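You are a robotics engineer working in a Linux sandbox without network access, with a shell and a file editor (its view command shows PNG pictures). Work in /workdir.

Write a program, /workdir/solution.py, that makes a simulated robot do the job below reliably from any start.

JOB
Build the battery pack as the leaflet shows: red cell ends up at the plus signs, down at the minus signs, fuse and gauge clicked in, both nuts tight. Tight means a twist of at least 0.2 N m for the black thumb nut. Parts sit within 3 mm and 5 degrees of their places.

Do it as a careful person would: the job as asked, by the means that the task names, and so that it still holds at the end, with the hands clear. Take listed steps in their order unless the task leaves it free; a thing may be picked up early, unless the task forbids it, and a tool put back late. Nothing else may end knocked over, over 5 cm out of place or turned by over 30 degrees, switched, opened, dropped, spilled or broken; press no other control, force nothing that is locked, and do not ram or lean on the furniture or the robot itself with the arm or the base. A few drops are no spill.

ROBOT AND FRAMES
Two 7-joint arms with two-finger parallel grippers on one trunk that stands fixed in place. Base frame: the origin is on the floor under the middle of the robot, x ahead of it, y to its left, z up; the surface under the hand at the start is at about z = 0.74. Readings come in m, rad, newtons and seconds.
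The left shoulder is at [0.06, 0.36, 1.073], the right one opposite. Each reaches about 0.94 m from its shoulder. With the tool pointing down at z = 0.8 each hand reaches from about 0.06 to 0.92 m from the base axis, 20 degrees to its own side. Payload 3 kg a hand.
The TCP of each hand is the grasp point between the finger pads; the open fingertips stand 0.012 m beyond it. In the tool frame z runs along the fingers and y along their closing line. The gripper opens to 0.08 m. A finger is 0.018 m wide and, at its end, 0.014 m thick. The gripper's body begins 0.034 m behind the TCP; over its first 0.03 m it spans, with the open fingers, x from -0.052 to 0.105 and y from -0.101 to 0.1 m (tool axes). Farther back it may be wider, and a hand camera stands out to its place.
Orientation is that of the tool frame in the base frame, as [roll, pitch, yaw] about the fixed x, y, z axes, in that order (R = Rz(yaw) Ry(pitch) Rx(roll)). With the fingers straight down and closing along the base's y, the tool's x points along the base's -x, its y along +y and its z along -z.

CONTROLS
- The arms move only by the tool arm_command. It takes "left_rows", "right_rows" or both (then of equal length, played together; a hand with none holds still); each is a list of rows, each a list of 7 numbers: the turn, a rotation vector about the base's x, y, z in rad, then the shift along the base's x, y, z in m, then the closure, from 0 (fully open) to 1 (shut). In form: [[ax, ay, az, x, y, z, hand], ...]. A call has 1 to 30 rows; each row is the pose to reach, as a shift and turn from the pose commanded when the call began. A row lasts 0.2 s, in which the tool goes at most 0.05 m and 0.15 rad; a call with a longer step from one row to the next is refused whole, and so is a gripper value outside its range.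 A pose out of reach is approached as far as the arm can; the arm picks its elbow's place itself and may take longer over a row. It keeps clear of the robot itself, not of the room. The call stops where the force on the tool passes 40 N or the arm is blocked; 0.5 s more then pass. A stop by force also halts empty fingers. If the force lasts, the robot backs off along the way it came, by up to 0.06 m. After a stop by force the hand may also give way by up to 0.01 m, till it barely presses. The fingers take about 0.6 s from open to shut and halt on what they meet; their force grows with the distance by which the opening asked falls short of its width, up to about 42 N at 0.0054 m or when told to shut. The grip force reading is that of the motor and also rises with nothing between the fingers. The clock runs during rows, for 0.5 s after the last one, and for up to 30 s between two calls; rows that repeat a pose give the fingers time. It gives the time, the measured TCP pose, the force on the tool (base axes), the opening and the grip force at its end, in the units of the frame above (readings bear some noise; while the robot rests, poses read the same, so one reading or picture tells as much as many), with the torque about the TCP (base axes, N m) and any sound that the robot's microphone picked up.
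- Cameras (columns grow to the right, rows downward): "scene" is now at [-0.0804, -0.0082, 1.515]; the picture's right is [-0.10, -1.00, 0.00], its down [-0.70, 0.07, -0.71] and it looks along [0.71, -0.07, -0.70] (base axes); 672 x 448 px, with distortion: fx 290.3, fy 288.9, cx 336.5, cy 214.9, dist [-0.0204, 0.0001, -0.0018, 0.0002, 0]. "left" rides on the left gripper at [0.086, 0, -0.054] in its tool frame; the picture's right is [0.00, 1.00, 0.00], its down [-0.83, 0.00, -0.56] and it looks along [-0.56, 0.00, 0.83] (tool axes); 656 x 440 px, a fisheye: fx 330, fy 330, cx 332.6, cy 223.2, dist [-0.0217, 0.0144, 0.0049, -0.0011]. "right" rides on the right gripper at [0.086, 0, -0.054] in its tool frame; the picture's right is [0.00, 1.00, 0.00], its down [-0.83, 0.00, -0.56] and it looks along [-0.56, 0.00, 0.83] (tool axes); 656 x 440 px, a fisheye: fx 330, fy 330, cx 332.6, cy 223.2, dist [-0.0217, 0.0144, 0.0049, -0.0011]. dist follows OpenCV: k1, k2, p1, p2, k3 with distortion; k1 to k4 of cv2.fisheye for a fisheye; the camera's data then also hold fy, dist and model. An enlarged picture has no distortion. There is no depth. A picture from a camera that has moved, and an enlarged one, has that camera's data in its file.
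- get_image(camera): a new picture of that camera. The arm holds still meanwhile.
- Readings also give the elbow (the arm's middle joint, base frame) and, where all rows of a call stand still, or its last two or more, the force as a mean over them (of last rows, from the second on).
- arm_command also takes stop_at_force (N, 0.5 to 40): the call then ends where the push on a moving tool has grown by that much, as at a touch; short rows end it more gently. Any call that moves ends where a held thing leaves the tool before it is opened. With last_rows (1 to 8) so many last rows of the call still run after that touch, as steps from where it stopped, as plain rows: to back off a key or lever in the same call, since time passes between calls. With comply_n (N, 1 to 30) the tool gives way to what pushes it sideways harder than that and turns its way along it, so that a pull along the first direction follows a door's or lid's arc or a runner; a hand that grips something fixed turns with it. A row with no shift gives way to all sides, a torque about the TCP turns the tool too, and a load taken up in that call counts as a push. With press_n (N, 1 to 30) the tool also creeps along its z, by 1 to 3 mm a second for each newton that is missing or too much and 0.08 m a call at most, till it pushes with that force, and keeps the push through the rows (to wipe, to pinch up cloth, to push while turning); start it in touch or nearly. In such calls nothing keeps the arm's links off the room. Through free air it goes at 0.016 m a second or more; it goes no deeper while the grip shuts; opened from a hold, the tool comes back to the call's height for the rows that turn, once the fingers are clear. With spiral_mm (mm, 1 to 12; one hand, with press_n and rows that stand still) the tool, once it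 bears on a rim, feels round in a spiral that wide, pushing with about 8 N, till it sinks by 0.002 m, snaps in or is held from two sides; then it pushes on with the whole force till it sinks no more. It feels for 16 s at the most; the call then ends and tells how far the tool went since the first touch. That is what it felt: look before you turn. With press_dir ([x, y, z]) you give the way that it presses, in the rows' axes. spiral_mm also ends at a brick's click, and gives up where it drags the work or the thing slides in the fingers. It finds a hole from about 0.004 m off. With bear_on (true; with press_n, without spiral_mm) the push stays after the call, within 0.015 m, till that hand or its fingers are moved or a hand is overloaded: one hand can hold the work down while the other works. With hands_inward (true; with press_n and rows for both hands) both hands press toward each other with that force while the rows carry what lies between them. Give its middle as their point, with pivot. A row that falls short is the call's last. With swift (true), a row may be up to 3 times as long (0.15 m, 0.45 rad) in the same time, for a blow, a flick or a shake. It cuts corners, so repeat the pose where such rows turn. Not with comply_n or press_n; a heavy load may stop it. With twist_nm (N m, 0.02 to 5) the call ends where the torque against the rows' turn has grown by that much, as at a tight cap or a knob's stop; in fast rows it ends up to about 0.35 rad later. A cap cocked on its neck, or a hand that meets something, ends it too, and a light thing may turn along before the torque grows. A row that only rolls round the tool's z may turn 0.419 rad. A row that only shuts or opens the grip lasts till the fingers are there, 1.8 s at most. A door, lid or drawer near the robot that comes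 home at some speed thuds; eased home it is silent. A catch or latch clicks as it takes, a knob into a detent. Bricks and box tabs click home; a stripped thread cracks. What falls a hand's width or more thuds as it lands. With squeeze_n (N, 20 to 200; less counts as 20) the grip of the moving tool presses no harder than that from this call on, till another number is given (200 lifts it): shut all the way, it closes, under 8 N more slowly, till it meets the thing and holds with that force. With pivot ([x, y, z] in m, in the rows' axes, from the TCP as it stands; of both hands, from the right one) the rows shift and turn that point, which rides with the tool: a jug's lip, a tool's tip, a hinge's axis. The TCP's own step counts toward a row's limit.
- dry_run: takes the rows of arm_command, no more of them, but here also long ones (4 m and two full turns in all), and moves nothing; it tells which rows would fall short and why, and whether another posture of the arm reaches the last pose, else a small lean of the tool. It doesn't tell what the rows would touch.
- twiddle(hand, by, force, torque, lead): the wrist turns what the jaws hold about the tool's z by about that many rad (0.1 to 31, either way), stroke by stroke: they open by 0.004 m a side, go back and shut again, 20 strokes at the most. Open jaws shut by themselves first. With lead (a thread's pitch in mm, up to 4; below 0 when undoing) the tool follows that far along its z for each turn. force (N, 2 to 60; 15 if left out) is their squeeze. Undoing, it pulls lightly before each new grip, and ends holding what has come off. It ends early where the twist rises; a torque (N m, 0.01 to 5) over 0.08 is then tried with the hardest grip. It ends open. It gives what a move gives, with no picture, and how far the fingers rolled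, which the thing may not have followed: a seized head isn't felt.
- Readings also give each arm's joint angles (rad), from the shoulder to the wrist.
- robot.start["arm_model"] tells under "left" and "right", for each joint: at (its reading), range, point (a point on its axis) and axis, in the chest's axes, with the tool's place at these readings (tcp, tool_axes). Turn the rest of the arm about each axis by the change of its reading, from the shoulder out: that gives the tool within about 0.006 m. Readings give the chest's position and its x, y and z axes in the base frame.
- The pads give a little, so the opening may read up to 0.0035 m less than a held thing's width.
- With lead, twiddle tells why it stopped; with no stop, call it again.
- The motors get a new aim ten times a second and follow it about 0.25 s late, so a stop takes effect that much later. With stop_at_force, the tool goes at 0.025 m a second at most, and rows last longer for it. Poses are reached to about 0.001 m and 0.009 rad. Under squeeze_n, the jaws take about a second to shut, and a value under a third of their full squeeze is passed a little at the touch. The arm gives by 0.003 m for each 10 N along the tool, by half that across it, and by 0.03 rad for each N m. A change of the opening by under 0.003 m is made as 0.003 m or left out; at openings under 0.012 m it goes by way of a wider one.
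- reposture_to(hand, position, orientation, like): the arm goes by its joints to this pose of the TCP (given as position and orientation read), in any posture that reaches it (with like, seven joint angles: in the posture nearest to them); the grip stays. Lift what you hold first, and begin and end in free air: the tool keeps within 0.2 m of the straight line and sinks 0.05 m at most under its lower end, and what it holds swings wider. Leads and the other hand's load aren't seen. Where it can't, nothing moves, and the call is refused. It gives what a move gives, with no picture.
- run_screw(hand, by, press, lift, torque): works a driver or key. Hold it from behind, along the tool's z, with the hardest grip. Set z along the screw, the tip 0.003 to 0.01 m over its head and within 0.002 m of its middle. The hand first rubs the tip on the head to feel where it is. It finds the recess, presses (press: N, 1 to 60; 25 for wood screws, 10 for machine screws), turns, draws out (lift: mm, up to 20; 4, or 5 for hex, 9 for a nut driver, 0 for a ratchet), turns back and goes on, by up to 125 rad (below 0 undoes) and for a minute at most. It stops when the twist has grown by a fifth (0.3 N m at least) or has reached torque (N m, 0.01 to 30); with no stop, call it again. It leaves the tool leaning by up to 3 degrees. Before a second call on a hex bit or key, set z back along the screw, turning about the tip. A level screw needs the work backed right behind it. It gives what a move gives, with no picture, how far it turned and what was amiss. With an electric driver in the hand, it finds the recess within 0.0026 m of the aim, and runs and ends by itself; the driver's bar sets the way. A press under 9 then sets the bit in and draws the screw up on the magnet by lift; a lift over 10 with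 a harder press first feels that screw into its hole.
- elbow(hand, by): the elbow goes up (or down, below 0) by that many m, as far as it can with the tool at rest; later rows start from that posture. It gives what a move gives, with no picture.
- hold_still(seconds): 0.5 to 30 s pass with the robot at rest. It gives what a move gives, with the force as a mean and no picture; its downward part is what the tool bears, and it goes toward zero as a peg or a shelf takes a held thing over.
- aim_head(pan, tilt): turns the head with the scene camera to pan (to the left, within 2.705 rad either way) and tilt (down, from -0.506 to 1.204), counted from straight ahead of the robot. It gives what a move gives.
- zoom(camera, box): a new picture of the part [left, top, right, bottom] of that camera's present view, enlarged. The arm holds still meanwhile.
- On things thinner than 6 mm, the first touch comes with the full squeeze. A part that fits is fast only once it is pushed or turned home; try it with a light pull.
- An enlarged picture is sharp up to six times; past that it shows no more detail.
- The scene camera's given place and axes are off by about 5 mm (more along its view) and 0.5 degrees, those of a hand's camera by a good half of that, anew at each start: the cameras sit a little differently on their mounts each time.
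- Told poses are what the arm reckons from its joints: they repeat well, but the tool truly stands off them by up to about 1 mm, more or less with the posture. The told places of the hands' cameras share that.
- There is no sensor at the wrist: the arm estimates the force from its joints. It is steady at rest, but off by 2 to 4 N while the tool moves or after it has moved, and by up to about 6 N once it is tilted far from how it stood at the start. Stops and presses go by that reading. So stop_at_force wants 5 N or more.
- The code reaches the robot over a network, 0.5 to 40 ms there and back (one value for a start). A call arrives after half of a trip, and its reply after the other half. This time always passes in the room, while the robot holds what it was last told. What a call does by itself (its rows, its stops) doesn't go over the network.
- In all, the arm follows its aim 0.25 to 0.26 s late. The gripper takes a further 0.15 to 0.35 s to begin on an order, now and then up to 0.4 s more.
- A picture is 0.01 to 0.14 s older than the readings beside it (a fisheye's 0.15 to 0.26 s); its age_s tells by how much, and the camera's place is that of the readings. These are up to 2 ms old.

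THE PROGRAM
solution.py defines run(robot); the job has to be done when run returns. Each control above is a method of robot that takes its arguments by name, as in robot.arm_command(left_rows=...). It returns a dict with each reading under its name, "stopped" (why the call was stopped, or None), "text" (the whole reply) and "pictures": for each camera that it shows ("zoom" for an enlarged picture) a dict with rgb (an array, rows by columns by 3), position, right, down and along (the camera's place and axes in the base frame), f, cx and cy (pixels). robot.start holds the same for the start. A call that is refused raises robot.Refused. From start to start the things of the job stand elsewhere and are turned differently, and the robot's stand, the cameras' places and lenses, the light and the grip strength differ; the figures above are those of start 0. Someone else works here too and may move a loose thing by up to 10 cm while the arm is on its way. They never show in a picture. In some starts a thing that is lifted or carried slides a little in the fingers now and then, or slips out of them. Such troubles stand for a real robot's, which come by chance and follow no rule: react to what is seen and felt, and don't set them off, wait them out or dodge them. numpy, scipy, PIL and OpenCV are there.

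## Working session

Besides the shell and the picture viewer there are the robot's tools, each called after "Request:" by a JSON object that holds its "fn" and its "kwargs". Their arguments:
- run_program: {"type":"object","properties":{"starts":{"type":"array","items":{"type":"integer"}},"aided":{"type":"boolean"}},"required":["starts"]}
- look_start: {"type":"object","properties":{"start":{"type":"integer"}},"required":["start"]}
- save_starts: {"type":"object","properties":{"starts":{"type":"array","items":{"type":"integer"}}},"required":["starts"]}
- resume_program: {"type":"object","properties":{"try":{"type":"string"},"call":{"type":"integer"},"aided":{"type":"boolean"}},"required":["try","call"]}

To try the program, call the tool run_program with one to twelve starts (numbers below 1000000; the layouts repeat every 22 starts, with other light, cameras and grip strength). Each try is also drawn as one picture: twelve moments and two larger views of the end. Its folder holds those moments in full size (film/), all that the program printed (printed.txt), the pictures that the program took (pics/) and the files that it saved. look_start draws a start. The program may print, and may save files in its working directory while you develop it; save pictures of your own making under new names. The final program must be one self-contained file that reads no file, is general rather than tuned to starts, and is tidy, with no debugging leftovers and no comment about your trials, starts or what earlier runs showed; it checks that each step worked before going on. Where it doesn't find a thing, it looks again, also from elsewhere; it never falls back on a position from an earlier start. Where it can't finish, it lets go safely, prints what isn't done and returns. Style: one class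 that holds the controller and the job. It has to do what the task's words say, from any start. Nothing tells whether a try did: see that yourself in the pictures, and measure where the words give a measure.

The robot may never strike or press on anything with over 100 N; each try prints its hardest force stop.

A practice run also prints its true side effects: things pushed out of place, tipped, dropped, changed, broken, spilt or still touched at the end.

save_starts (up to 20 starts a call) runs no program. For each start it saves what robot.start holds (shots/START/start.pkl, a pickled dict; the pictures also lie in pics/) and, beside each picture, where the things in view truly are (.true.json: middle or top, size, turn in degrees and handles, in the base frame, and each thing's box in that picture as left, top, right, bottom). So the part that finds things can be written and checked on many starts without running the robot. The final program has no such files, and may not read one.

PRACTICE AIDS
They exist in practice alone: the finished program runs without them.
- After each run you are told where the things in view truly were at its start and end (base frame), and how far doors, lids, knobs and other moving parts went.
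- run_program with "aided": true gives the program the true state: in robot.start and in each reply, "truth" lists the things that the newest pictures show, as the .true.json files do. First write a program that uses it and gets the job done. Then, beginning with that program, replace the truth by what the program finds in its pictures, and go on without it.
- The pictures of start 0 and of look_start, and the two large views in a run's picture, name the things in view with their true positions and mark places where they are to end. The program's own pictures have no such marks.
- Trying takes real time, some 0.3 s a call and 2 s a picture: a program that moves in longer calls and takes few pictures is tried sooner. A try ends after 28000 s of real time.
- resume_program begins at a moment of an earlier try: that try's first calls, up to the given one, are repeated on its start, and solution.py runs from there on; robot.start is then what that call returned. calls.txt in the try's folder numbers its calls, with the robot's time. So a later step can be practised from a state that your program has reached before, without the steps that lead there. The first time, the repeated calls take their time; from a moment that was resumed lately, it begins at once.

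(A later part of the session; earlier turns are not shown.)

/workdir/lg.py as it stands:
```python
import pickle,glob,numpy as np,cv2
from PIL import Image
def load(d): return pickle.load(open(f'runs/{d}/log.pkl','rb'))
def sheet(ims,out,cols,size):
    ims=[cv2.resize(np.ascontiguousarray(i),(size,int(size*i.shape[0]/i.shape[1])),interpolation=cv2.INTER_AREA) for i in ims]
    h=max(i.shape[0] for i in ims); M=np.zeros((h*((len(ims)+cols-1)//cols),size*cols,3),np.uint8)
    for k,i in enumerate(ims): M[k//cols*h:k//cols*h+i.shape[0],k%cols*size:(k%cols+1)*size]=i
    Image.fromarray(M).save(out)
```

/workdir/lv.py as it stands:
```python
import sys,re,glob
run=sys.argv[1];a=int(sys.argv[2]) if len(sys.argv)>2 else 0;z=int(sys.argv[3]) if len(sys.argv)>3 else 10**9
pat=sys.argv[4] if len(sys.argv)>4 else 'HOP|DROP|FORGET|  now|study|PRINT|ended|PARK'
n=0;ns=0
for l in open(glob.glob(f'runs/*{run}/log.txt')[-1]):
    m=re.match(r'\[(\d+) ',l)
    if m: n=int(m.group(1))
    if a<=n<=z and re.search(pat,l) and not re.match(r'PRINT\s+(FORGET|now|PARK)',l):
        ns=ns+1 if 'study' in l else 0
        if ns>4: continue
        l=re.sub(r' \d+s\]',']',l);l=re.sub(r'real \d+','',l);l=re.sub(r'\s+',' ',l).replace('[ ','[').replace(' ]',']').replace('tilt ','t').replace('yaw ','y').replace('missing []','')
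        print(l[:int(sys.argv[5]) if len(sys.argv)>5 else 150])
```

```bash
cd /workdir && cat src/f_plan.py src/g_handle.py
```

```text
    # ------------------------------------------------------------ planning hops

    def handling(self, kind, grips, places, relief, rise=0.05, sweep=0):
        """What it costs to hold a part at each place, and the tool's pose there, by hand, place and grip.

        With sweep, the hand must be able to turn the part through that many degrees there."""
        spins = spun(np.arange(0, 360, 15)) if sweep else self.kinds[kind]["spins"]
        tools = places[:, None, None] @ spins @ grips["frames"][:, None]
        cost = np.full((2,) + tools.shape[:3], np.inf)
        down = tools[..., 2, 2] < -0.55
        for side, hand in enumerate(self.SIDES):
            cost[side][down] = np.maximum(*(self.strain(hand, shifted(tools[down], up * Z), relief)
                                            for up in (0, rise)))
        some = np.isfinite(cost).any(0)
        openings = np.broadcast_to(grips["widths"][:, None] + PLAY, some.shape)
        cost[:, some] += self.crowding(relief, tools[some], openings[some])
        cost = ndimage.maximum_filter1d(cost, 1 + sweep // 15, mode="wrap")
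        place, grip = np.indices(tools.shape[:2])
        return cost.min(-1), tools[place, grip, cost.argmin(-1)]

    def taking(self, part, grips, relief):
        """Like handling, where the part lies; what has failed before costs more."""
        cost, tools = self.handling(part["kind"], grips, part["place"][None], relief)
        for tool in part["failed"]:
            cost += 2 * np.exp(-np.linalg.norm(tools - tool, axis=(-2, -1)) / 0.3)
        return cost + grips["costs"], tools

    def clearings(self, kind, rests, relief, count=8):
        """Free places on the mat, clear of the holder's own, where a part can rest in one of these ways."""
        facts = self.kinds[kind]
        turns = self.holder @ spun(np.arange(0, 360 / facts["turns"], 30))
        level = np.uint8(abs(relief[0] - self.holder[2, 3]) < 1.5 * MM)
        grid = np.mgrid[-360:361:10, -170:121:10, 0:1].reshape(3, -1).T * MM
        spots = carry(self.holder, grid[(abs(grid[:, 0]) > 0.13) | (grid[:, 1] < -0.07)])
        room = self.height(cv2.distanceTransform(level, cv2.DIST_L2, 5), spots) * MM
        score = np.minimum(room, facts["radius"] + 0.04) - 0.12 * np.linalg.norm(spots[:, :2] - (0.62, 0), axis=1)
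        chosen = []
        for _ in range(count):
            chosen.append(spots[score.argmax()])
            score[np.linalg.norm(spots - chosen[-1], axis=1) < 0.17 / np.sqrt(count)] = -1
        places = np.concatenate([
            pose(np.array(chosen)[:, None] - carry(rest, self.models[kind]["extent"])[:, 2].min() * Z,
                 (turns @ rest)[:, :3, :3]).reshape(-1, 4, 4) for rest in rests])
        on_mat = (self.height(self.floor, carry(places, facts["skin"])) > self.holder[2, 3] - 2 * MM).all(1)
        apart = (abs(carry(inverse(self.holder) @ places, facts["skin"])[..., :2]) > (0.085, 0.042)).any(2).all(1)
        return places[on_mat & apart & (self.gap(relief[5 if kind == "holder" else 14], places, facts["skin"]) > -1.5 * MM)]

    def nests(self, kind, relief):
        """Places in the foam blocks or the fuse's stand where a part stays upright, each with a cost."""
        if kind == "fuse":
            return [(self.spot(*FUSE_STAND) @ pose(-4 * MM * Z, turn(X * tilt * DEG)) @ pose(7 * MM * Z), abs(tilt) / 4)
                    for tilt in (0, 3, -3, 6, -6)]
        facts = self.kinds[kind]
        empty = [at for at in FOAMS if self.height(relief[14], self.spot(*at)[:3, 3]) < self.holder[2, 3] + 0.024]
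        return [(self.spot(*at, z) @ turned @ rest, 0) for (z, rest), at, turned
                in product(facts.get("nests", ()), empty, spun(np.arange(0, 360 / facts["turns"], 30)))]

    def askew(self, kind, places):
        """By how many degrees a part at each of these places is tilted from the nearest of its proper rests."""
        facts = self.kinds[kind]
        ups = (np.array(facts["rests"] + facts.get("stands", []))[:, None] @ facts["spins"])[..., 2, :3]
        return np.arccos(np.clip((places[..., 2, :3] @ ups.reshape(-1, 3).T).max(-1), -1, 1)) / DEG

    def grabs(self, part):
        """Rough grips across and along a part, whichever way round it lies."""
        kind, axes = part["kind"], pose(axes=part["place"][:3, :3])
        corners, level = carry(axes, self.models[kind]["extent"]) / MM, self.middle(kind, axes)[2] / MM
        angle = cv2.minAreaRect(np.float32(corners[:, :2]))[2]
        return self.sift(kind, [(inverse(axes) @ frame, width, cost + 0.2 * abs(depth - 5))
                                for depth in (8, 5, 3, 1) for frame, width, cost in snatches(
                                    corners, Z, level - depth, (0, 15, -15, 30, -30, 40, -40, 48, -48),
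                                    angles=(angle, angle + 90))])

    def turn_over(self, part):
        """A hop that lays a fallen part on a free spot, as nearly the right way up as the hand can turn it."""
        kind, relief, grips = part["kind"], self.relief([part]), self.grabs(part)
        first, takes = self.taking(part, grips, relief)
        spots = np.unique(self.clearings(kind, [pose()], relief)[:, :2, 3], axis=0)
        yaws, leans = np.mgrid[-180:180:30, -54:55:9].reshape(2, -1) * DEG
        attitudes = pose(axes=turn(np.outer(yaws, Z)) @ turn(np.outer(leans, Y)) @ DOWN)
        options = []
        for side, _, grip in zip(*np.nonzero(np.isfinite(first))):
            hand, hold = list(self.SIDES)[side], inverse(part["place"]) @ takes[side, 0, grip]
            places = attitudes @ inverse(hold)
            tilts = self.askew(kind, places)
            places, tilts = places[tilts < tilts.min() + 12], tilts[tilts < tilts.min() + 12]
            lowest = carry(places, self.models[kind]["extent"])[..., 2].min(1)
            for spot, drop in product(spots[::2], (0, 0.007, 0.015, 0.025)):
                stages = shifted(places, np.append(spot, self.holder[2, 3] + drop) - np.outer(lowest, Z))
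                costs = sum(self.strain(hand, shifted(stages @ hold, up * Z), relief) for up in (0, 0.05))
                costs += first[side, 0, grip] + np.maximum(0, tilts - 10) / 3 + 150 * drop
                options += [(cost, hand, grip, hold, stage) for cost, stage in zip(costs, stages) if cost < np.inf]
        for cost, hand, grip, hold, stage in sorted(options, key=lambda option: option[0])[:8000]:
            if self.crowding(relief, (stage @ hold)[None], grips["widths"][[grip]] + PLAY)[0] < np.inf:
                return dict(part=part, hand=hand, width=grips["widths"][grip], rough=True, cost=cost + 4 * HOP,
                            take=part["place"] @ hold, place=stage, purpose="stage")
        return None

    def cheapest(self, part, grips, taking, putting, extra, purposes, rough=False):
        """The best hop among these ways to take a part and to put it down, which cost that much extra."""
        (first, takes), (second, puts) = taking, putting
        total = first + second + extra
        side, place, grip = np.unravel_index(total.argmin(), total.shape)
        take, put = takes[side, 0, grip], puts[side, place, grip]
        return dict(part=part, hand=list(self.SIDES)[side], width=grips["widths"][grip], rough=rough, cost=total.min(),
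                    take=take, place=put @ inverse(take) @ part["place"], purpose=purposes[place])

    def stagings(self, part, relief, taking, ends, aside):
        """The best hops to a place on the way, given what it costs to end the way with each hand and grip."""
        kind, facts = part["kind"], self.kinds[part["kind"]]
        count = 900 if kind == "holder" else 24 if aside else 8
        clearings = self.clearings(kind, facts.get("stands", facts["rests"]), relief, count)
        stages, prices = map(np.array, zip(*[(place, kind == "cell") for place in clearings], *self.nests(kind, relief)))
        purposes = np.where(np.arange(len(stages)) < len(clearings), "stage", "nest")
        grips, onward = facts["grips"], np.full((len(stages), 1), np.inf)
        putting = self.handling(kind, grips, stages, relief)
        for _ in range(3):
            ending = np.concatenate([ends, putting[0] + onward], 1).min(1, keepdims=True)
            onward = (HOP + prices + (putting[0] + grips["costs"] + ending).min((0, 2)))[:, None]
        if aside:
            onward = np.where(aside(stages)[:, None], np.minimum(onward, 30), np.inf)
        hops = [self.cheapest(part, grips, taking, putting, onward, purposes)]
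        if "rough" in facts and taking[0].min() > ROUGH:
            best = np.argsort(self.taking(part, facts["rough"], relief)[0].min((0, 1)))[:60]
            grips, onward[purposes == "nest"] = {name: column[best] for name, column in facts["rough"].items()}, np.inf
            hops.append(self.cheapest(part, grips, self.taking(part, grips, relief),
                                      self.handling(kind, grips, stages, relief), onward + ROUGH, purposes, True))
        return hops

    def plan(self, part, goals, penalties, aside=None):
        """The best next hop of a part on its way to one of the goals; None if there is no way.

        With aside, which tells the places that may be used, the hop ends on a stage in any case."""
        kind, grips, relief = part["kind"], self.kinds[part["kind"]]["grips"], self.relief([part])
        taking = self.taking(part, grips, relief)
        putting = self.handling(kind, grips, goals, relief, *((0.036, STROKE) if kind == "nut" else (0.07, 0)))
        extra = penalties[:, None] + np.where(grips["weak"], np.inf, 0)
        hops = [] if aside else [self.cheapest(part, grips, taking, putting, extra, ["goal"] * len(goals))]
        if aside or hops[0]["cost"] > HOP:
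            hops += self.stagings(part, relief, taking, putting[0] + extra, aside)
        return min((hop for hop in hops if hop["cost"] < np.inf), key=lambda hop: hop["cost"], default=None)

    # ------------------------------------------------------------ taking and placing

    def lower(self, hand, goal, step=2.5 * MM, force=7):
        """Moves gently to a pose unless something is touched; returns how far above it the tool is then."""
        self.glide(hand, goal, step, stop_at_force=force)
        return self.tool(hand)[2, 3] - goal[2, 3]

    def press(self, hand, force, rows=3, **options):
        self.play(hand, [self.aim[hand]] * rows, press_n=force, press_dir=[0, 0, -1], **options)
        self.aim[hand] = shifted(self.aim[hand], -0.3 * MM * force * Z)

    def rise(self, hand, height):
        self.glide(hand, shifted(self.aim[hand], height * Z), 0.015, rest=2)
        self.settle(hand)

    def apart(self, kind, one, other):
        """How far two places of a part are from each other, in m and degrees, its symmetry aside."""
        turned = one @ self.kinds[kind]["spins"]
        angle = np.linalg.norm(turn_of(turned[:, :3, :3] @ other[:3, :3].T), axis=1).min()
        if kind in ("cell", "nut"):
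            angle = np.arccos(np.clip(one[:3, 2] @ other[:3, 2], -1, 1))
        return np.linalg.norm(self.middle(kind, one) - self.middle(kind, other)), angle / DEG

    def forget(self, part):
        """Strikes out a part that is not where it was thought to be, and looks for it."""
        self.parts = [other for other in self.parts if other is not part]
        self.seek(self.middle(part["kind"], part["place"]) * [1, 1, 0] + MAT_TOP * Z)

    def take(self, hop):
        """Looks at the part from just above and grips it; returns whether it is in the hand."""
        part, hand = hop["part"], hop["hand"]
        kind, opening = part["kind"], hop["width"] + PLAY
        grip = inverse(part["place"]) @ hop["take"]
        height = max(0.035, 0.014 - self.gap(self.relief()[5], hop["take"], self.finger_points(opening)))
        self.travel(hand, shifted(hop["take"], height * Z), opening)
        view = self.snap(hand, self.middle(kind, part["place"]), self.kinds[kind]["radius"] + 0.012)
        place, match = self.examine(kind, part["place"], [view], part, coloured=False)
        if match < 0.7:
            looser = self.examine(kind, part["place"], [view], part, coloured=False, freely=True)
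            place, match = looser if looser[1] > match + 0.15 else (place, match)
        if kind in LOPSIDED:
            reverse = self.examine(kind, place @ spun(180), [view], part, coloured=False)
            place, match = reverse if reverse[1] > match + 0.03 else (place, match)
        if match < 0.4:
            self.forget(part)
            return False
        moved, turned = self.apart(kind, place, part["place"])
        part["place"] = place = self.settled(kind, place) if kind == "nut" else place
        if moved > 5 * MM or turned > 6:
            return False
        tool = place @ grip
        self.glide(hand, shifted(tool, height * Z))
        feel = 1.5 * MM * (kind == "fuse" and abs(place[2, 2]) < 0.5)
        self.lower(hand, shifted(tool, 4 * MM * Z), 4 * MM)
        short = self.lower(hand, shifted(tool, -feel * Z), MM, 5)
        if short < 3.5 * MM + feel:
            if feel:
                self.glide(hand, shifted(self.tool(hand), 0.7 * MM * Z))
            offset = inverse(tool) @ self.tool(hand)
            self.set_jaws(hand, 0)
            least = max(2 * MM, hop["width"] * (0.4 if hop["rough"] else 1) - 4.5 * MM)
            if least < self.opening(hand) < hop["width"] + 2 * MM:
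                self.held[hand] = (part, grip @ pose(offset[:3, 3] * [1, 0, 1], turn(turn_of(offset) * Y)))
                return True
            self.set_jaws(hand, opening)
        part["failed"].append(hop["take"])
        self.rise(hand, height)
        return False

    def check_grip(self, hand, view, rough):
        """Measures how the held part sits between the fingers."""
        part, grip = self.held[hand]
        model, tool = self.models[part["kind"]], view["tool"]
        others, expected = self.around(tool[:3, 3], part), tool @ inverse(grip)
        spread, about = (4, 2, 4, 10, 10, 15) if rough else (3, 1, 3, 1, 5, 1), tool
        pitches, asides = (0, 12, -12, 25, -25), (0, 2.5, -2.5)
        if part["kind"] == "nut" and not rough:     # it lies flat on both pads, and can only slide down
            spread, about = (0.4, 1, 3, 0.02, 0.02, 0.02), pose(tool[:3, 3], attitude(0 * X, swing_and_yaw(tool)[1]))
            pitches = asides = (0,)
        best = (None, 0.0)
        for pitch, slide, aside in product(pitches, (0, -2, 2, 5, 10), asides):
            if best[1] < (0.5 if pitch else 0.7) and not (pitch and aside):
                guess = nudged(expected, spreads((aside, 0, slide, 0, pitch, 0)), about)
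                place, share = self.fit(model, guess, [view], others, spread, 3, about)
                change = inverse(place) @ expected
                share -= 0.3 * np.linalg.norm(turn_of(change)) + 15 * np.linalg.norm(change[:3, 3]) * (not rough)
                best = max(best, (place, share), key=lambda found: found[1])
        if best[1] < 0.3 or self.opening(hand) < 2 * MM:
            raise RuntimeError(f"the {part['kind']} is not held as it should be")
        self.held[hand] = (part, inverse(best[0]) @ tool)

    def hover(self, hand, place, aside=0.0, rough=False):
        """Takes the held part to just above all that stands round a place, and checks the grip there.

        Returns a picture of both, and the height."""
        part, grip = self.held[hand]
        facts, relief = self.kinds[part["kind"]], self.relief([part])
        height = max(0.0, -self.gap(relief[14], place, facts["skin"])) + 0.009
        over = shifted(place, height * Z - aside * self.holder[:3, 1])
        self.travel(hand, over @ grip)
        middle = (self.middle(part["kind"], over) + place[:3, 3]) / 2
        view = self.snap(hand, middle, facts["radius"] + 0.02 + height / 3)
        self.check_grip(hand, view, rough)
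        return view, height

    def drift(self, hand, view, support, near):
        """The small motion that takes a support (model, place) to where the picture shows it."""
        part, grip = self.held[hand]
        others = [item for item in self.around(near, part) if item[0] is not support[0]]
        others.append((self.models[part["kind"]], view["tool"] @ inverse(grip)))
        place, share = self.fit(*support, [view], others, (1.5, 1.5, 1, 0.2, 0.2, 0.4), 3, pose(near))
        return place @ inverse(support[1]) if share > 0.35 else pose()

    def let_go(self, hand, opening):
        if self.held[hand]:
            part, grip = self.held[hand]
            part["place"], self.held[hand] = self.tool(hand) @ inverse(grip), None
        self.set_jaws(hand, opening)

    def set_down(self, hand, place, rough):
        """Lowers the held part until it touches the mat at a place."""
        view, height = self.hover(hand, place, rough=rough)
        tool = shifted(view["tool"], -height * Z) if rough else place @ self.held[hand][1]
        self.glide(hand, shifted(tool, height * Z), 0.02, rest=1)
        self.lower(hand, shifted(tool, -4 * MM * Z), 1.5 * MM, 5)

    def rub_in(self, hand, holder):
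        """Presses on the holder with shut fingertips and circles, so that it drops between its corner stops."""
        cost, tools = (values[list(self.SIDES).index(hand), 0]
                       for values in self.taking(holder, self.kinds["holder"]["touch"], self.relief()))
        if not np.isfinite(cost.min()):
            raise RuntimeError(f"the {hand} hand can't press on the holder")
        self.rise(hand, 0.045)
        self.travel(hand, shifted(tools[cost.argmin()], 0.07 * Z))
        self.set_jaws(hand, 0)
        self.glide(hand, shifted(tools[cost.argmin()], 0.01 * Z), stop_at_force=7)
        self.lower(hand, shifted(tools[cost.argmin()], -0.01 * Z), 1.5 * MM, 5)
        radii = np.interp(np.arange(30), (0, 12, 20, 29), (1, 3, 3, 0)) * MM
        self.play(hand, shifted(self.aim[hand], radii[:, None] * spun(np.arange(30) * 45)[:, :3, 0]),
                  press_n=7, press_dir=[0, 0, -1], stop_at_force=15)
        self.rise(hand, 0.01)

    def park(self, hand):
        """Sets the held part down on a free spot of the mat, as it hangs in the fingers, and lets go."""
        part, grip = self.held[hand]
        relief, hanging = self.relief([part]), inverse(self.holder) @ self.tool(hand) @ inverse(grip)
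        rests = spun(np.arange(0, 360, 360 / min(12, self.kinds[part["kind"]]["turns"]))) @ pose(axes=hanging[:3, :3])
        tools = self.clearings(part["kind"], rests, relief) @ grip
        tools = np.concatenate([shifted(tools, lift * MM * Z) for lift in (3, 8, 16)])
        cost = (sum(self.strain(hand, shifted(tools, up * Z), relief) for up in (0, 0.04)) + 300 * tools[:, 2, 3]
                + self.crowding(relief, tools, np.full(len(tools), self.opening(hand) + PLAY)))
        if not np.isfinite(cost).any():
            raise RuntimeError(f"there is no room to set the {part['kind']} down")
        self.travel(hand, shifted(tools[cost.argmin()], 0.03 * Z))
        self.lower(hand, shifted(tools[cost.argmin()], -0.02 * Z), 2 * MM, 5)
        self.let_go(hand, self.opening(hand) + PLAY)

    def put(self, hand, place, support):
        """Lowers the held part to a place on or in its support (model, place), feeling for it if need be."""
        kind = self.held[hand][0]["kind"]
        for _ in range(4):
            view, height = self.hover(hand, place, 0.055 * (self.kinds[kind]["radius"] > 0.05))
            tool = self.drift(hand, view, support, place[:3, 3]) @ place @ self.held[hand][1]
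            self.glide(hand, shifted(tool, height * Z), 0.02, rest=1)
            self.settle(hand)
            for _ in range(3):
                if self.lower(hand, tool, 1.2 * MM if kind == "gauge" else 2.5 * MM) < 2 * MM:
                    return
                before = self.tool(hand)
                self.press(hand, 8, spiral_mm=3)
                if self.tool(hand)[2, 3] < tool[2, 3] + 2 * MM:
                    return
                if before[2, 3] - self.tool(hand)[2, 3] < 3 * MM:
                    break
                tool[:2, 3] = self.tool(hand)[:2, 3]
        raise RuntimeError(f"the {kind} does not go in")
```

```bash
cd /workdir && cat src/h_plug.py src/i_job.py src/z_run.py
```

```text
    # ------------------------------------------------------------ plugging in

    def distance(self, hand, tools):
        """How near a hand comes to the other one at each of these poses."""
        other = self.OTHER[hand]
        points = np.vstack([self.finger_points(0.08), self.finger_points(0.0), self.palm_skin])[::3]
        tree = cKDTree(carry(self.tool(other), points))
        return tree.query(carry(tools, points), distance_upper_bound=0.2)[0].min(1)

    def insight(self, model, place, view, others):
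        """How firmly a view fixes a model's shifts (by mm) and turns (by degrees), as an information matrix."""
        line = self.outline(model, place, view, others)
        slopes = np.stack([((self.pixels(view, carry(nudged(place, change), line["point"])) - line["pixel"])
                            * line["normal"]).sum(1) for change in np.diag(spreads(np.ones(6)))], 1)
        return slopes.T @ (slopes * line["weight"][:, None])

    def watch(self, hand, seat):
        """Brings the free hand to where its camera adds most to the view of the hand that holds a plug."""
        other, (part, grip), view = self.OTHER[hand], self.held[hand], self.snap(hand, seat[:3, 3], 0.03)
        model, place, relief = self.models[part["kind"]], view["tool"] @ inverse(grip), self.relief([part])
        others = self.around(seat[:3, 3], part, 0.25)
        known = self.insight(model, place, view, others) + np.diag([1, 1, 1, 0.1, 0.1, 0.1])
        tips = np.array([[1, 0, 0, 0, -0.12, 0], [0, 1, 0, 0.12, 0, 0], [0, 0, 0, 0, 0, 0.12]])
        options = []
        for distance in (0.2, 0.27, 0.35):
            tools, costs = self.viewpoints(other, seat[:3, 3], distance, relief, 48)
            tools, costs = tools[np.isfinite(costs)], costs[np.isfinite(costs)]
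            for tool, cost, gap in zip(tools, costs, self.distance(other, tools)):
                if gap > 0.05:
                    eye = dict(view, pose=self.eye(other, tool), f=2000, centre=np.zeros(2))
                    eye["centre"] = 328 - self.pixels(eye, seat[:3, 3])
                    doubt = np.linalg.inv(known + self.insight(model, place, eye, others))
                    slots = self.outline(self.models["socket"], seat, eye, others + [(model, place)])
                    options.append((0.15 * cost + 0.5 * np.log(np.trace(tips @ doubt @ tips.T)) - slots["seen"], tool))
        for _, tool in sorted(options, key=lambda option: option[0])[:20]:
            poses = self.route(other, tool, relief, 0.08)
            if poses and self.distance(other, np.array(poses)).min() > 0.04:
                self.closure[other] = 0.0
                self.follow(other, poses)
                return True
        return False

    def line_up(self, hand, base, socket, hands):
        """Measures the held plug and the thing it goes into with these hands' cameras.

        Returns the tool's pose at which the plug is home."""
        part, grip = self.held[hand]
        model, tool, about = self.models[part["kind"]], self.tool(hand), pose((base["place"] @ socket)[:3, 3])
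        views = [self.snap(eye, about[:3, 3] + 6 * MM * Z, 0.028) for eye in hands]
        plug = tool @ inverse(grip)

        def scene(values):
            sights = []
            for view in views:
                error = nudged(pose(), values[12:] * (view["hand"] != hand), about)
                below = (self.models[base["kind"]], error @ nudged(base["place"], values[:6], about))
                above = (model, error @ nudged(plug, values[6:12]))
                fingers = [(screen, error @ where) for screen, where in views[0]["screens"]]
                sights += [(*below, view, [above, self.item(self.the("holder"))] + fingers), (*above, view, [below] + fingers)]
            return sights

        spread = spreads((1, 1, 1, 0.5, 0.5, 0.5, 1.5, 1.5, 1.5, 3, 3, 3, 1.5, 1.5, 1.5, 0.2, 0.2, 0.2))
        sight, best = unit(plug[:3, 3] - views[0]["pose"][:3, 3]), (0.0, np.zeros(18))
        for pitch, slide in product((0, 10, -10), (0, 3, -3, 6, -6)) if len(views) > 1 else [(0, 0)]:
            if best[0] < 0.75:
                guess = nudged(shifted(plug, slide * MM * sight), pitch * DEG * np.append(0 * Y, Y), tool)
                start = np.pad(np.append((guess - plug)[:3, 3], turn_of(guess @ inverse(plug))), 6)
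                values, share = self.adjust(scene, spread, np.array([3, 2, 1.4, 1, 0.6, 0.4, 0.4]) * MM, start)
                shares = [self.fit(model, place, [view], others, [0.05] * 6, 0.4)[1]
                          for _, place, view, others in scene(values)[1::2]]
                best = max(best, (np.mean(shares) * (share > 0.4) - 10 * np.linalg.norm(values[6:9]), values),
                           key=lambda fit: fit[0])
        self.held[hand] = (part, inverse(nudged(plug, best[1][6:12])) @ tool)
        base["place"] = nudged(base["place"], best[1][:6], about)
        return base["place"] @ socket @ self.held[hand][1]

    def feed(self, hand, home, start, firmly):
        """Steps the tool straight down toward home; firmly, until the plug snaps in. Returns whether it is in.

        The board rocks if the push strays toward its front, so the arm's sideways give is made good at each step."""
        give = 0.15 * MM * (Z + home[:3, 2] * home[2, 2]) * [1, 1, 0]
        unloaded, trim = self.force(hand)[2], (self.aim[hand] - home)[:3, 3] * [1, 1, 0]
        height, load, off, free = start, 0.0, self.tool(hand)[:3, 3] - home[:3, 3], start
        while load < (24 if firmly else 4) and height > (-22 if firmly else -0.5) * MM:
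            trim += 0.5 * (0.4 * MM * self.holder[:3, 1] * (firmly and load > 3) - off) * [1, 1, 0]
            if self.play(hand, [shifted(home, trim + height * Z - give * max(0, load - 2))] * 2) or self.now.get("heard"):
                break
            load, off = self.force(hand)[2] - unloaded, self.tool(hand)[:3, 3] - home[:3, 3]
            height -= (0.8 if load < 5 else 1.3) * MM
            free = off[2] if load < 5.5 else free
            if load > 14 and free - off[2] < 0.5 * MM:
                break
        return "snap" in str(self.now.get("heard")) if firmly else self.tool(hand)[2, 3] < home[2, 3] + 1.5 * MM

    def plug(self, hand, base, socket):
        """Puts the held plug into the board or the stand, at the place socket in that thing's frame."""
        kind, firmly = self.held[hand][0]["kind"], base["kind"] == "board"
        clear = (10 if firmly else 7) * MM
        self.hover(hand, base["place"] @ socket)
        self.glide(hand, shifted(self.line_up(hand, base, socket, [hand]), (clear + 4 * MM) * Z), 0.01, rest=2)
        hands = [hand] + [self.OTHER[hand]] * self.watch(hand, base["place"] @ socket)
        for _ in range(4):
            for _ in range(2):
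                home = self.line_up(hand, base, socket, hands)
                self.glide(hand, shifted(home, clear * Z), 5 * MM, rest=2)
                self.settle(hand)
            if self.feed(hand, home, clear - 0.8 * MM, firmly):
                return
            self.glide(hand, shifted(home, clear * Z), 2 * MM, rest=2)
        raise RuntimeError(f"the {kind} does not go into the {base['kind']}")

    # ------------------------------------------------------------ screwing on

    @staticmethod
    def helix(tools, turned):
        """The poses of a stroke that begins when the nut has gone so many degrees down its thread."""
        return shifted(tools, -np.outer(np.clip((turned + ARC) / 360, 0, THREAD - 1), MM * Z))

    def start_nut(self, hand, place):
        """Sets the held nut on its post; returns the tool's poses for a stroke about that."""
        view, height = self.hover(hand, place @ spun(STROKE / 2))
        place = self.drift(hand, view, self.item(self.the("holder")), place[:3, 3]) @ place
        tools = place @ spun(STROKE / 2 - ARC) @ self.held[hand][1]
        self.glide(hand, shifted(tools[0], height * Z), 0.02, rest=1)
        self.settle(hand)
        for _ in range(2):
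            above = self.lower(hand, shifted(tools[0], -4 * MM * Z), MM, 5) - 4 * MM
            if above < MM:
                break
        if above < -2.5 * MM:
            raise RuntimeError("the nut has missed its post")
        return shifted(tools, (above - 0.8 * MM) * Z)

    def regrip(self, hand, poses, opening):
        """Opens the jaws round a nut, goes along the poses and shuts them on it again."""
        self.let_go(hand, opening)
        self.play(hand, poses)
        self.set_jaws(hand, 0)
        if self.opening(hand) < 0.02:
            self.set_jaws(hand, opening)
            raise RuntimeError("the nut has fallen off its post")

    def progress(self, hand, poses):
        return np.linalg.norm(poses - self.tool(hand), axis=(1, 2)).argmin()

    def screw_on(self, hand, place, opening):
        """Turns the held nut onto its post, stroke by stroke, until it is tight; one that binds is taken off."""
        tools = self.start_nut(hand, shifted(place, THREAD * MM * Z))
        held, turned, stalls = self.held[hand], 0.0, 0
        for _ in range(46):
            poses = self.helix(tools, turned)
            stop = self.play(hand, poses[1:], twist_nm=0.3 if turned < 360 * (THREAD + 2.3) else 0.23)
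            reached = self.progress(hand, poses)
            turned += ARC[reached]
            stalls = stalls + 1 if "torque" in str(stop) and ARC[reached] < 40 else 0
            if stalls == 3:
                break
            self.regrip(hand, poses[reached::-1], opening)
        if stalls < 3 or turned < 360 * (THREAD - 1):
            self.unscrew(hand, tools, turned, opening)
            self.held[hand] = held
            raise RuntimeError("the nut did not run down its thread")

    def unscrew(self, hand, tools, turned, opening):
        """Turns a nut back until it follows a light pull."""
        for stroke in range(1, 33):
            left = min(turned, 360 * THREAD) - stroke * STROKE
            poses = self.helix(tools, left)
            self.regrip(hand, poses[self.progress(hand, poses):], opening)
            self.play(hand, poses[-2::-1])
            if left < 30 and not self.glide(hand, shifted(tools[0], 0.012 * Z), MM, stop_at_force=6):
                return
        self.set_jaws(hand, opening)
        raise TimeoutError("a nut is stuck on its post")

    # ------------------------------------------------------------ the job

    def steps(self, base):
        """The leaflet's steps as (name, kind, seats), for a holder that stands at base."""
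        return [(name, kind, [(self.holder if kind == "holder" else base) @ pose(np.append(at, SEATS[kind]) * MM) @ stand
                              for at in places]) for name, kind, places, stand in STEPS]

    def loose(self, kind, seat):
        """The parts that are yet to be fitted; of the cells, those that stand the wrong way up come last."""
        parts = [part for part in self.parts if part["kind"] == kind and not part["built"]]
        return [part for part in parts if kind != "cell" or part["place"][2, 2] * seat[2, 2] > -0.5] or parts

    def vacant(self, kind, seats):
        return [seat for seat in seats if not any(
            part["built"] and part["kind"] == kind and np.linalg.norm(part["place"][:2, 3] - seat[:2, 3]) < 0.008
            for part in self.parts)]

    def goals(self, kind, seats):
        """The places over these seats at which a part may be let go, with their costs."""
        lifts = np.array(self.kinds[kind].get("lifts", [0])) * MM
        return (np.array([shifted(seat, lift * Z) for seat in seats for lift in lifts]),
                np.tile(lifts - lifts[0], len(seats)) / 0.01)

    def next_hop(self, kind, seats):
        """The best hop that brings a loose part of this kind nearer to one of the seats, or clears its way."""
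        parts = self.loose(kind, seats[0])
        parts = [part for part in parts if part["place"][2, 3] > self.holder[2, 3] + 0.037
                 and np.linalg.norm((part["place"] - seats[0])[:2, 3]) < 0.1] or parts
        for planner in (lambda part: self.plan(part, *self.goals(kind, seats)),
                        lambda part: self.askew(kind, part["place"]) > 10 and self.turn_over(part),
                        self.unblock, self.turn_over):
            hops = list(filter(None, map(planner, parts)))
            if hops:
                return min(hops, key=lambda hop: hop["cost"])
        return None

    def move_aside(self, part, aside=lambda places: np.ones(len(places), bool)):
        """The best hop of a part to a free place, among those that aside allows."""
        seats = [seat for _, kind, seats in self.steps(self.holder) if kind == part["kind"] for seat in seats]
        return self.plan(part, *self.goals(part["kind"], seats), aside)

    def access(self, part, without=(), extra=()):
        """The least cost of taking a part in any way, with the hand and the tool's pose for that."""
        facts, relief = self.kinds[part["kind"]], self.relief([part, *without], extra)
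        ways = [facts[name] for name in ("grips", "rough") if name in facts]
        if self.askew(part["kind"], part["place"]) > 10:
            ways.append(self.grabs(part))
        options = [(cost.min(), hand, tools.reshape(-1, 4, 4)[cost.argmin()]) for grips in ways
                   for hand, cost, tools in zip(self.SIDES, *self.taking(part, grips, relief))]
        return min(options, key=lambda option: option[0])

    def unblock(self, part):
        """A hop that takes a neighbour out of the way of the hand that is to take this part; None if none does."""
        empty = sum(other["built"] for other in self.parts) == 1
        others = [other for other in self.parts
                  if other is not part and (not other["built"] or empty and other["kind"] == "holder")]
        others.sort(key=lambda other: np.linalg.norm((other["place"] - part["place"])[:2, 3]))
        enough = min(self.access(part)[0] - 1, 100)
        for group in [[other] for other in others[:4]] + [others[:count] for count in (2, 3, 4, 6, None)]:
            cost, hand, tool = self.access(part, group)
            fingers = cKDTree(carry(tool, np.vstack([self.finger_points(0.04), self.palm_skin])))
            wrist = cKDTree(self.posture(hand, tool[None])[0][0])

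            def room(other, places):
                points = carry(places, self.kinds[other["kind"]]["skin"])
                return np.minimum(fingers.query(points)[0], wrist.query(points)[0] - BALL - 0.01).min(-1)

            blocking = [other for other in group if cost < enough and room(other, other["place"]) < 0.02]
            for least, other in product((0.035, 0.02), blocking):
                hop = self.move_aside(other, lambda places: room(other, places) > least)
                if hop:
                    return hop
        return None

    def make_room(self):
        """Moves the parts that the growing pack would put out of reach, while the holder can still give way."""
        kinds, pack = [], []
        for _, kind, seats in self.steps(self.holder):
            for _ in range(6):
                gone = [part for part in self.parts if part["kind"] in kinds]
                shut_in = [part for part in self.loose(kind, seats[0]) if kind not in ("holder", "cell")
                           and self.access(part, gone, pack)[0] > min(self.access(part)[0] + HOP, 100)]
                hop = shut_in and (self.move_aside(shut_in[0]) or self.unblock(shut_in[0]))
                if not hop:
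                    break
                self.perform(hop)
            kinds.append(kind)
            pack += [(self.models[kind], seat) for seat in seats]

    def deliver(self, hop):
        """Brings the held part to the hop's place, by the means that suit it."""
        hand, place, kind, holder = hop["hand"], hop["place"], hop["part"]["kind"], self.the("holder")
        if hop["purpose"] == "stage":
            self.set_down(hand, place, hop["rough"])
        elif kind == "holder":
            self.set_down(hand, place, False)
            self.let_go(hand, hop["width"] + PLAY)
            self.rub_in(hand, holder)
        elif hop["purpose"] == "nest" and kind == "fuse":
            stand = dict(kind="stand", place=self.spot(*FUSE_STAND))
            self.plug(hand, stand, inverse(stand["place"]) @ place)
        elif hop["purpose"] == "nest":
            self.put(hand, place, min(self.scenery, key=lambda item: np.linalg.norm((item[1] - place)[:2, 3])))
        elif kind == "nut":
            self.screw_on(hand, place, hop["width"] + PLAY)
        elif kind in SOCKETS:
            self.plug(hand, self.the("board"), inverse(holder["place"] @ pose(SEATS["board"] * MM * Z)) @ place)
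        elif kind == "link":
            self.put(hand, place, (self.models["frame"], holder["place"] @ pose(SEATS["frame"] * MM * Z)))
        else:
            self.put(hand, place, self.item(holder))

    def resting(self, hop, seats):
        """Where a part should come to rest when it is let go at the end of a hop."""
        kind, place = hop["part"]["kind"], hop["place"]
        if hop["purpose"] == "goal":
            seat = min(seats, key=lambda seat: np.linalg.norm((seat - place)[:2, 3]))
            return pose(seat[:3, 3], place[:3, :3])
        return self.spot(*FUSE_STAND) if hop["purpose"] == "nest" and kind == "fuse" else place

    def locate(self, part, place, views):
        """Fits a part that has just been let go near this place; returns where it is and how well that matches."""
        kind, loosely = part["kind"], len(views) > 1
        spread = (2, 2, 3 if loosely else 0.4, 2 + 3 * loosely, 2 + 3 * loosely, 4)
        guesses = [place] + [part["place"]] * loosely
        if kind == "nut":
            guesses = [guess @ turned for guess in guesses for turned in spun([0, 10, 20])]
        others = self.around(place[:3, 3], part)
        return max((self.fit(self.models[kind], guess, views, others, spread, finest=0.6 if kind == "nut" else 0.3)
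                    for guess in guesses), key=lambda finding: finding[1])

    def review(self, hop, seats, delivered):
        """Looks at how the part has come to lie; it counts as built only if it is seen in its seat."""
        part, kind = hop["part"], hop["part"]["kind"]
        near = np.linalg.norm((part["place"] - hop["place"])[:2, 3]) < 0.01
        arrived = delivered or near and kind not in FASTENERS
        place = self.resting(hop, seats) if arrived else part["place"]
        middle, radius = self.middle(kind, place), self.kinds[kind]["radius"] + 0.012
        found, match = self.locate(part, place, [self.snap(hop["hand"], middle, radius)])
        aloft = not arrived and self.gap(self.relief([part])[5], place, self.kinds[kind]["skin"]) > 0.02
        if not aloft and (match < 0.45 or not self.sits(kind, found, place)):
            views = [self.look(middle, radius, 0.2, (0.45, side, -1)) for side in (0.55, -0.55)]
            found, match = self.locate(part, place, list(filter(None, views))) if any(views) else (found, match)
        if match < 0.4 or aloft:
            self.forget(part)
        else:
            part["built"] = arrived and hop["purpose"] == "goal" and self.sits(kind, found, place)
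            part["place"] = found if arrived and hop["purpose"] == "goal" else self.settled(kind, found)

    def sits(self, kind, place, seat):
        moved, turned = self.apart(kind, place, seat)
        return moved < 2.5 * MM and turned < 0.7 if kind == "holder" else moved < 4 * MM and turned < 5

    def perform(self, hop, seats=()):
        """Carries out a hop. After a mishap the part is set down, or looked for, and left for a new try."""
        hand, taken, delivered = hop["hand"], False, False
        try:
            taken = self.take(hop)
            if taken:
                hop["part"]["built"] = False
                self.deliver(hop)
                self.let_go(hand, hop["width"] + PLAY)
                delivered = True
        except RuntimeError as mishap:
            print(mishap)
            hop["part"]["failed"].append(hop["take"])
            if self.held[hand]:
                self.hold_on(hand)
        if taken:
            self.retire(self.OTHER[hand])
            self.rise(hand, 0.045)
            self.review(hop, seats, delivered)

    def hold_on(self, hand):
        """Empties a hand after a mishap: what it still holds is set down on the mat."""
        try:
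            self.play(hand, [self.aim[hand]] * 4)
            if self.opening(hand) > 2 * MM:
                self.park(hand)
        except RuntimeError:
            self.play(hand, [self.aim[hand]] * 4)
            if self.opening(hand) > 2 * MM:
                raise
        self.let_go(hand, self.opening(hand) + 0.03 * bool(self.held[hand]))

    def carry_out(self, step):
        """Fills the seats of one of the leaflet's steps."""
        name, kind, seats = self.steps(self.the("holder")["place"])[step]
        for _ in range(12 + 4 * len(seats)):
            for part in self.loose(kind, seats[0]):
                part["built"] = kind not in FASTENERS and any(
                    self.sits(kind, part["place"], seat) for seat in self.vacant(kind, seats))
            if not self.vacant(kind, seats):
                return
            hop = self.next_hop(kind, self.vacant(kind, seats))
            if hop is None:
                raise RuntimeError(f"there is no way to fit the {name}")
            self.perform(hop, seats)
        if self.vacant(kind, seats):
            raise RuntimeError(f"too many tries at the {name}")

    def build(self):
        """Does the whole job, and tells what is left undone if it can't."""
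        step = 0
        try:
            self.survey()
            self.make_room()
            for step in range(len(STEPS)):
                self.carry_out(step)
            print("The pack is built.")
        except (RuntimeError, TimeoutError, self.robot.Refused) as trouble:
            print(f"Stopped: {trouble}. Not done: {', '.join(name for name, *_ in STEPS[step:])}.")
        for hand in self.SIDES:
            try:
                if self.held[hand]:
                    self.hold_on(hand)
                self.retire(hand)
            except (RuntimeError, self.robot.Refused) as trouble:
                print(f"The {hand} hand could not be cleared: {trouble}.")


def run(robot):
    PackBuilder(robot).build()
```

```bash
cd /workdir && python lv.py 054_start38 0 121 "study|locate|HOP|ended|FORGET|now|STOP|reply|PRINT|force" 170 | head -40; grep -n "force\b" runs/054_start38/log.txt | head; grep -n -i "force" runs/054_start38/calls.txt | grep -v stop_at_force | head -5 | cut -c1-300; grep -c . runs/054_start38/calls.txt; python lv.py 054_start38 0 800 "reply" 170 | grep -v "torque grew\|heard" | head
```

```text
[48] study fuse [174.7 -7.7 3.] t89.0 y-106.7 0.82 
[52] study gauge [392.3 -124.1 0.] t84.5 y-151.0 0.37 
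[61] study gauge [-89.3 -117.5 10.2] t71.6 y92.8 0.16 
[68] study gauge [81.8 -97.4 19.4] t5.4 y-44.0 0.16 
[121] HOP cell left goal cost 0.00 lean 0 0 from [-169.2 -167. 32.5] t0.0 y89.9 
797
```

```bash
cd /workdir && grep -E "study|PRINT" runs/054_start38/log.txt | cut -c1-140; ls runs/054_start38 | grep -v state; grep -n -i "40 N\|passed\|stopped" runs/054_start38/calls.txt runs/054_start38/printed.txt | head; sed -n 1,6p runs/054_start38/calls.txt | cut -c1-200; grep -E "reply: [^Nt]|reply: the [fa]" runs/054_start38/log.txt | head
```

```text
[48 108s]   study fuse [174.7  -7.7   3. ] tilt 89.0 yaw -106.7 0.82
[52 118s]   study gauge [ 392.3 -124.1    0. ] tilt 84.5 yaw -151.0 0.37
[61 150s]   study gauge [ -89.3 -117.5   10.2] tilt 71.6 yaw 92.8 0.16
[68 165s]   study gauge [ 81.8 -97.4  19.4] tilt 5.4 yaw -44.0 0.16
[79 186s]   study gauge [ -97.1 -127.8   18.1] tilt 21.0 yaw -25.5 0.12
[85 198s]   study gauge [-197.2  -91.5   56.1] tilt 67.6 yaw 44.3 0.15
[98 228s]   study gauge [-97.9 175.8  34. ] tilt 64.6 yaw 170.0 0.37
[102 240s]   study gauge [-114.5  197.9    2.7] tilt 2.8 yaw -173.5 0.07
[109 257s]   study gauge [ 15.  186.   50.2] tilt 3.7 yaw -95.5 0.12
[117 273s]   study gauge [ 88.1 164.5  32.2] tilt 29.0 yaw 172.2 0.31
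[121 288s]   study gauge [ 45.  162.9  31.9] tilt 39.7 yaw -3.7 0.46
PRINT FORGET gauge [ 46.9 159.2  31.8] tilt 43.2 yaw -3.3
[406 772s]   study gauge [79.9 -0.4 14.4] tilt 4.1 yaw 48.3 0.02
[416 795s]   study gauge [141.6 221.   -1.5] tilt 90.0 yaw 47.7 0.00
[422 809s]   study gauge [161.4 238.8  -1.5] tilt 90.0 yaw 176.2 0.00
[426 817s]   study gauge [ 30.6 181.7  41.1] tilt 4.1 yaw -89.9 0.06
[432 831s]   study gauge [ 48.9 169.3  26.2] tilt 34.7 yaw -5.3 0.39
[436 843s]   study gauge [ 15.4 185.   51.4] tilt 2.2 yaw -93.1 0.11
[444 866s]   study gauge [-101.2  183.    35. ] tilt 16.3 yaw -17.4 0.32
[448 878s]   study gauge [-117.   197.8    5.2] tilt 5.1 yaw 159.2 0.11
[455 896s]   study gauge [ 13.6 182.   56.6] tilt 6.1 yaw 88.4 0.06
[461 908s]   study gauge [81.   6.9 12.2] tilt 0.8 yaw 89.9 0.03
[470 932s]   study gauge [-187.9 -137.9   37.8] tilt 67.9 yaw -96.4 0.00
[473 940s]   study gauge [ 648.8 -229.2 1257. ] tilt 0.0 yaw 89.9 0.00
[480 958s]   study gauge [-194.5  -69.5   34.9] tilt 82.1 yaw -111.8 0.00
[487 976s]   study gauge [ 393.2 -124.6    3.3] tilt 75.0 yaw -142.8 0.72
PRINT   now gauge [ 393.2 -124.6    3.3] tilt 75.0 yaw -142.8 missing []
PRINT The pack is built.
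PRINT real 2769 sim 1590 calls 797 room (0.04, 392) offset [ 0.8  0.5 -0.1]
calls.txt
dump.pkl
film
film.png
log.txt
pics
printed.txt
solution.py
1 4.0 s arm_command
2 6.3 s arm_command
3 6.3 s zoom
4 9.0 s arm_command
5 9.0 s zoom
6 12.5 s arm_command
```

```bash
cd /workdir && ls runs/054_start38/pics | sed -n 1,60p | tr '\n' ' '; cat vq.py; cat st.py
```

```text
000_left.json 000_left.png 000_right.json 000_right.png 000_scene.json 000_scene.png 004_zoom.json 004_zoom.png 006_zoom.json 006_zoom.png 011_zoom.json 011_zoom.png 014_zoom.json 014_zoom.png 017_zoom.json 017_zoom.png 019_zoom.json 019_zoom.png 022_zoom.json 022_zoom.png 024_zoom.json 024_zoom.png 026_zoom.json 026_zoom.png 030_zoom.json 030_zoom.png 033_zoom.json 033_zoom.png 039_zoom.json 039_zoom.png 042_zoom.json 042_zoom.png 044_zoom.json 044_zoom.png 046_zoom.json 046_zoom.png 049_zoom.json 049_zoom.png 051_zoom.json 051_zoom.png 055_zoom.json 055_zoom.png 060_zoom.json 060_zoom.png 063_zoom.json 063_zoom.png 065_zoom.json 065_zoom.png 068_zoom.json 068_zoom.png 071_zoom.json 071_zoom.png 076_zoom.json 076_zoom.png 080_zoom.json 080_zoom.png 082_zoom.json 082_zoom.png 085_zoom.json 085_zoom.png exec(open('off.py').read())
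ims=[];C={}
for a in sys.argv[3:]:
    r,ns=a.split(':');D=loadrun('041_start'+r if r.isdigit() else r)
    for n in ns.split(','):
        v=getview(D,int(n));ims.append(overlay(v,[],1,text=f"{r}:{v['number']}"))
sheet(ims,'v/a.png',int(sys.argv[1]),int(sys.argv[2]))
exec(open('off.py').read())
def load(run,n=None):
    import glob,re
    ns=sorted(int(re.findall(r'state(\d+)',f)[0]) for f in glob.glob(f'runs/{run}/state*.pkl'))
    n=ns[-1] if n is None else ns[0] if n==0 else n
    S=pickle.load(open(f'runs/{run}/state{n}.pkl','rb'));b.__dict__.update(S);b.lay_out();return n
def lean(t): return int(round(np.linalg.norm(swing_and_yaw(t)[0])/DEG))
def loc(p):
    q=inverse(b.holder)@p;return f"{(q[:3,3]*1e3).round(1)} tilt {np.degrees(np.arccos(min(1,abs(q[2,2])))):.1f} yaw {np.degrees(np.arctan2(*q[1::-1,0 if abs(q[2,0])<.8 else 2])):.1f}"
def show():
    for p in b.parts:
        if not p['built']: print(p['kind'],loc(p['place']))
def why(part,name='grips',without=()):
    g=b.kinds[part['kind']][name];rel=b.relief([part,*without]);T=(part['place']@b.kinds[part['kind']]['spins'][:,None]@g['frames']).reshape(-1,4,4);W=np.tile(g['widths'],b.kinds[part['kind']]['turns'])+PLAY
    k=T[:,2,2]<-.55;T,W=T[k],W[k]
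    for h in b.SIDES:
        s=np.maximum(b.strain(h,T,rel),b.strain(h,shifted(T,.05*Z),rel));ok=np.isfinite(s)
        f=b.gap(rel[1],T[ok],b.finger_points(W[ok]))*1e3;p=b.gap(rel[5],T[ok],b.palm_skin)*1e3
        o=np.argsort(-np.minimum(f,p))[:8]
        print(h,name,'reach',ok.sum(),'of',len(T),[f"L{lean(T[ok][i])} s{s[ok][i]:.1f} f{f[i]:.1f} p{p[i]:.1f}" for i in o])
```

```bash
cd /workdir && export OMP_NUM_THREADS=1; cat off.py; python vq.py 3 420 054_start38:50,52,119,121,485,487; cat runs/054_start38/printed.txt | tail -5; grep -n "STOP\|reply" runs/054_start38/log.txt | grep -v "torque grew\|heard" | cut -c1-160
```

```text
import pickle,json,glob,time,sys
from PIL import Image
from lg import sheet
exec(''.join(open(f).read() for f in sorted(glob.glob('/workdir/src/[a-y]_*.py'))))
np.set_printoptions(precision=2,suppress=True,linewidth=170)
class R0: start=pickle.load(open('/workdir/shots/0/start.pkl','rb'))
b=PackBuilder(R0)
def loadrun(d):
    d=glob.glob('/workdir/runs/*'+d)[0] if not d.startswith('/') else d
    D=pickle.load(open(d+'/dump.pkl','rb'));D['dir']=d
    D['pics']=[(f[:-4]+'png',json.load(open(f))) for f in sorted(glob.glob(d+'/pics/*_zoom.json'))]
    return D
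def getview(D,v):
    if isinstance(v,int): v=min(D['views'],key=lambda w:abs(w['number']-v))
    f=min(D['pics'],key=lambda p:np.linalg.norm(p[1]['position']-v['told'][:3,3])*1e3+abs(p[1]['f']-v['f'])+abs(p[1]['cx']-v['centre'][0])+abs(p[1]['cy']-v['centre'][1])+100*abs(p[1].get('age_s',0)-v.get('age',0)))[0]
    rgb=np.array(Image.open(f).convert('RGB'))
    fingers=[(b.finger,v['tool']@side@pose(Y*v['width']/2)) for side in spun([0,180])]
    return dict(v,rgb=rgb,log=np.log(rgb.astype(np.float32)+12),screens=fingers+[(b.palm,v['tool'])])
def overlay(view,items,s=1,crop=True,text=''):
    im=cv2.resize((255*(view['rgb']/255.)**.75).astype(np.uint8),None,fx=s,fy=s,interpolation=cv2.INTER_CUBIC);U=[]
    for m,p,*o in items:
        l=b.outline(b.models[m] if isinstance(m,str) else m,p,view,*o)
        if len(l['point'])==0: continue
        b.seek_edges(view,l,2.5);U.append(l['pixel'])
        for u,f in zip(l['pixel'],l['found']):
            cv2.circle(im,tuple(np.round(((u+.5)*s-.5)*16).astype(int)),14,(0,255,0) if abs(f).min()<1.2 else (255,0,255),-1,cv2.LINE_AA,4)
    if crop and U:
        U=np.vstack(U)*s;c=(U.min(0)+U.max(0))/2;h=(U.max(0)-U.min(0)).max()/2+25
        im=cv2.getRectSubPix(im,(int(2*h),int(2*h)),tuple(map(float,c)))
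    if text: cv2.putText(im,text,(4,int(im.shape[0]*.06)),0,im.shape[0]/600,(255,255,0),1+im.shape[0]//500)
    return im
def show(p): return f"{p[:3,3]*1e3} {turn_of(p)/DEG}"

def recal(D):
    """redo the calibration offline; returns the survey views"""
    b.holder=D['holder'];b.skew={h:pose() for h in b.SIDES};b.leaflet=(b.models['foam'],pose());out=[]
    for hand in('right','left'):
        it=iter([v for v in D['views'][1:] if v['hand']==hand and 'tag' not in v][:4])
        def lf(*a):
            v=getview(D,next(it));v['pose']=v['told'];return v
        b.look_from=lf;b.calibrate(hand);out.append(f"{hand} {show(b.holder)} skew {show(b.skew[hand])}")
    V=[getview(D,v) for v in D['views'] if 'tag' in v]
    for v in V: v['pose']=v['told']@b.skew[v['hand']]
    return V,out
[397] FORGET gauge [ 46.9 159.2  31.8] tilt 43.2 yaw -3.3
[487]   now gauge [ 393.2 -124.6    3.3] tilt 75.0 yaw -142.8 missing []
[796] The pack is built.
[797] real 2769 sim 1590 calls 797 room (0.04, 392) offset [ 0.8  0.5 -0.1]
259:[296 609s]   lower STOP short 2.40 xy [0.2 0.6] F [-1.6 -0.6  1.6]
263:[304 622s]   lower STOP short 3.10 xy [0.2 0.6] F [-3.   0.3  1. ]
272:[315 642s]   lower STOP short 2.12 xy [0.8 0.2] F [-1.   2.8 -0.4]
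622:[566 1101s]   lower STOP short 2.32 xy [-0.7  0.4] F [-3.9 -1.   1.4]
640:[688 1356s]   lower STOP short 2.54 xy [-0.3  0.4] F [-2.9  0.1  1. ]
```

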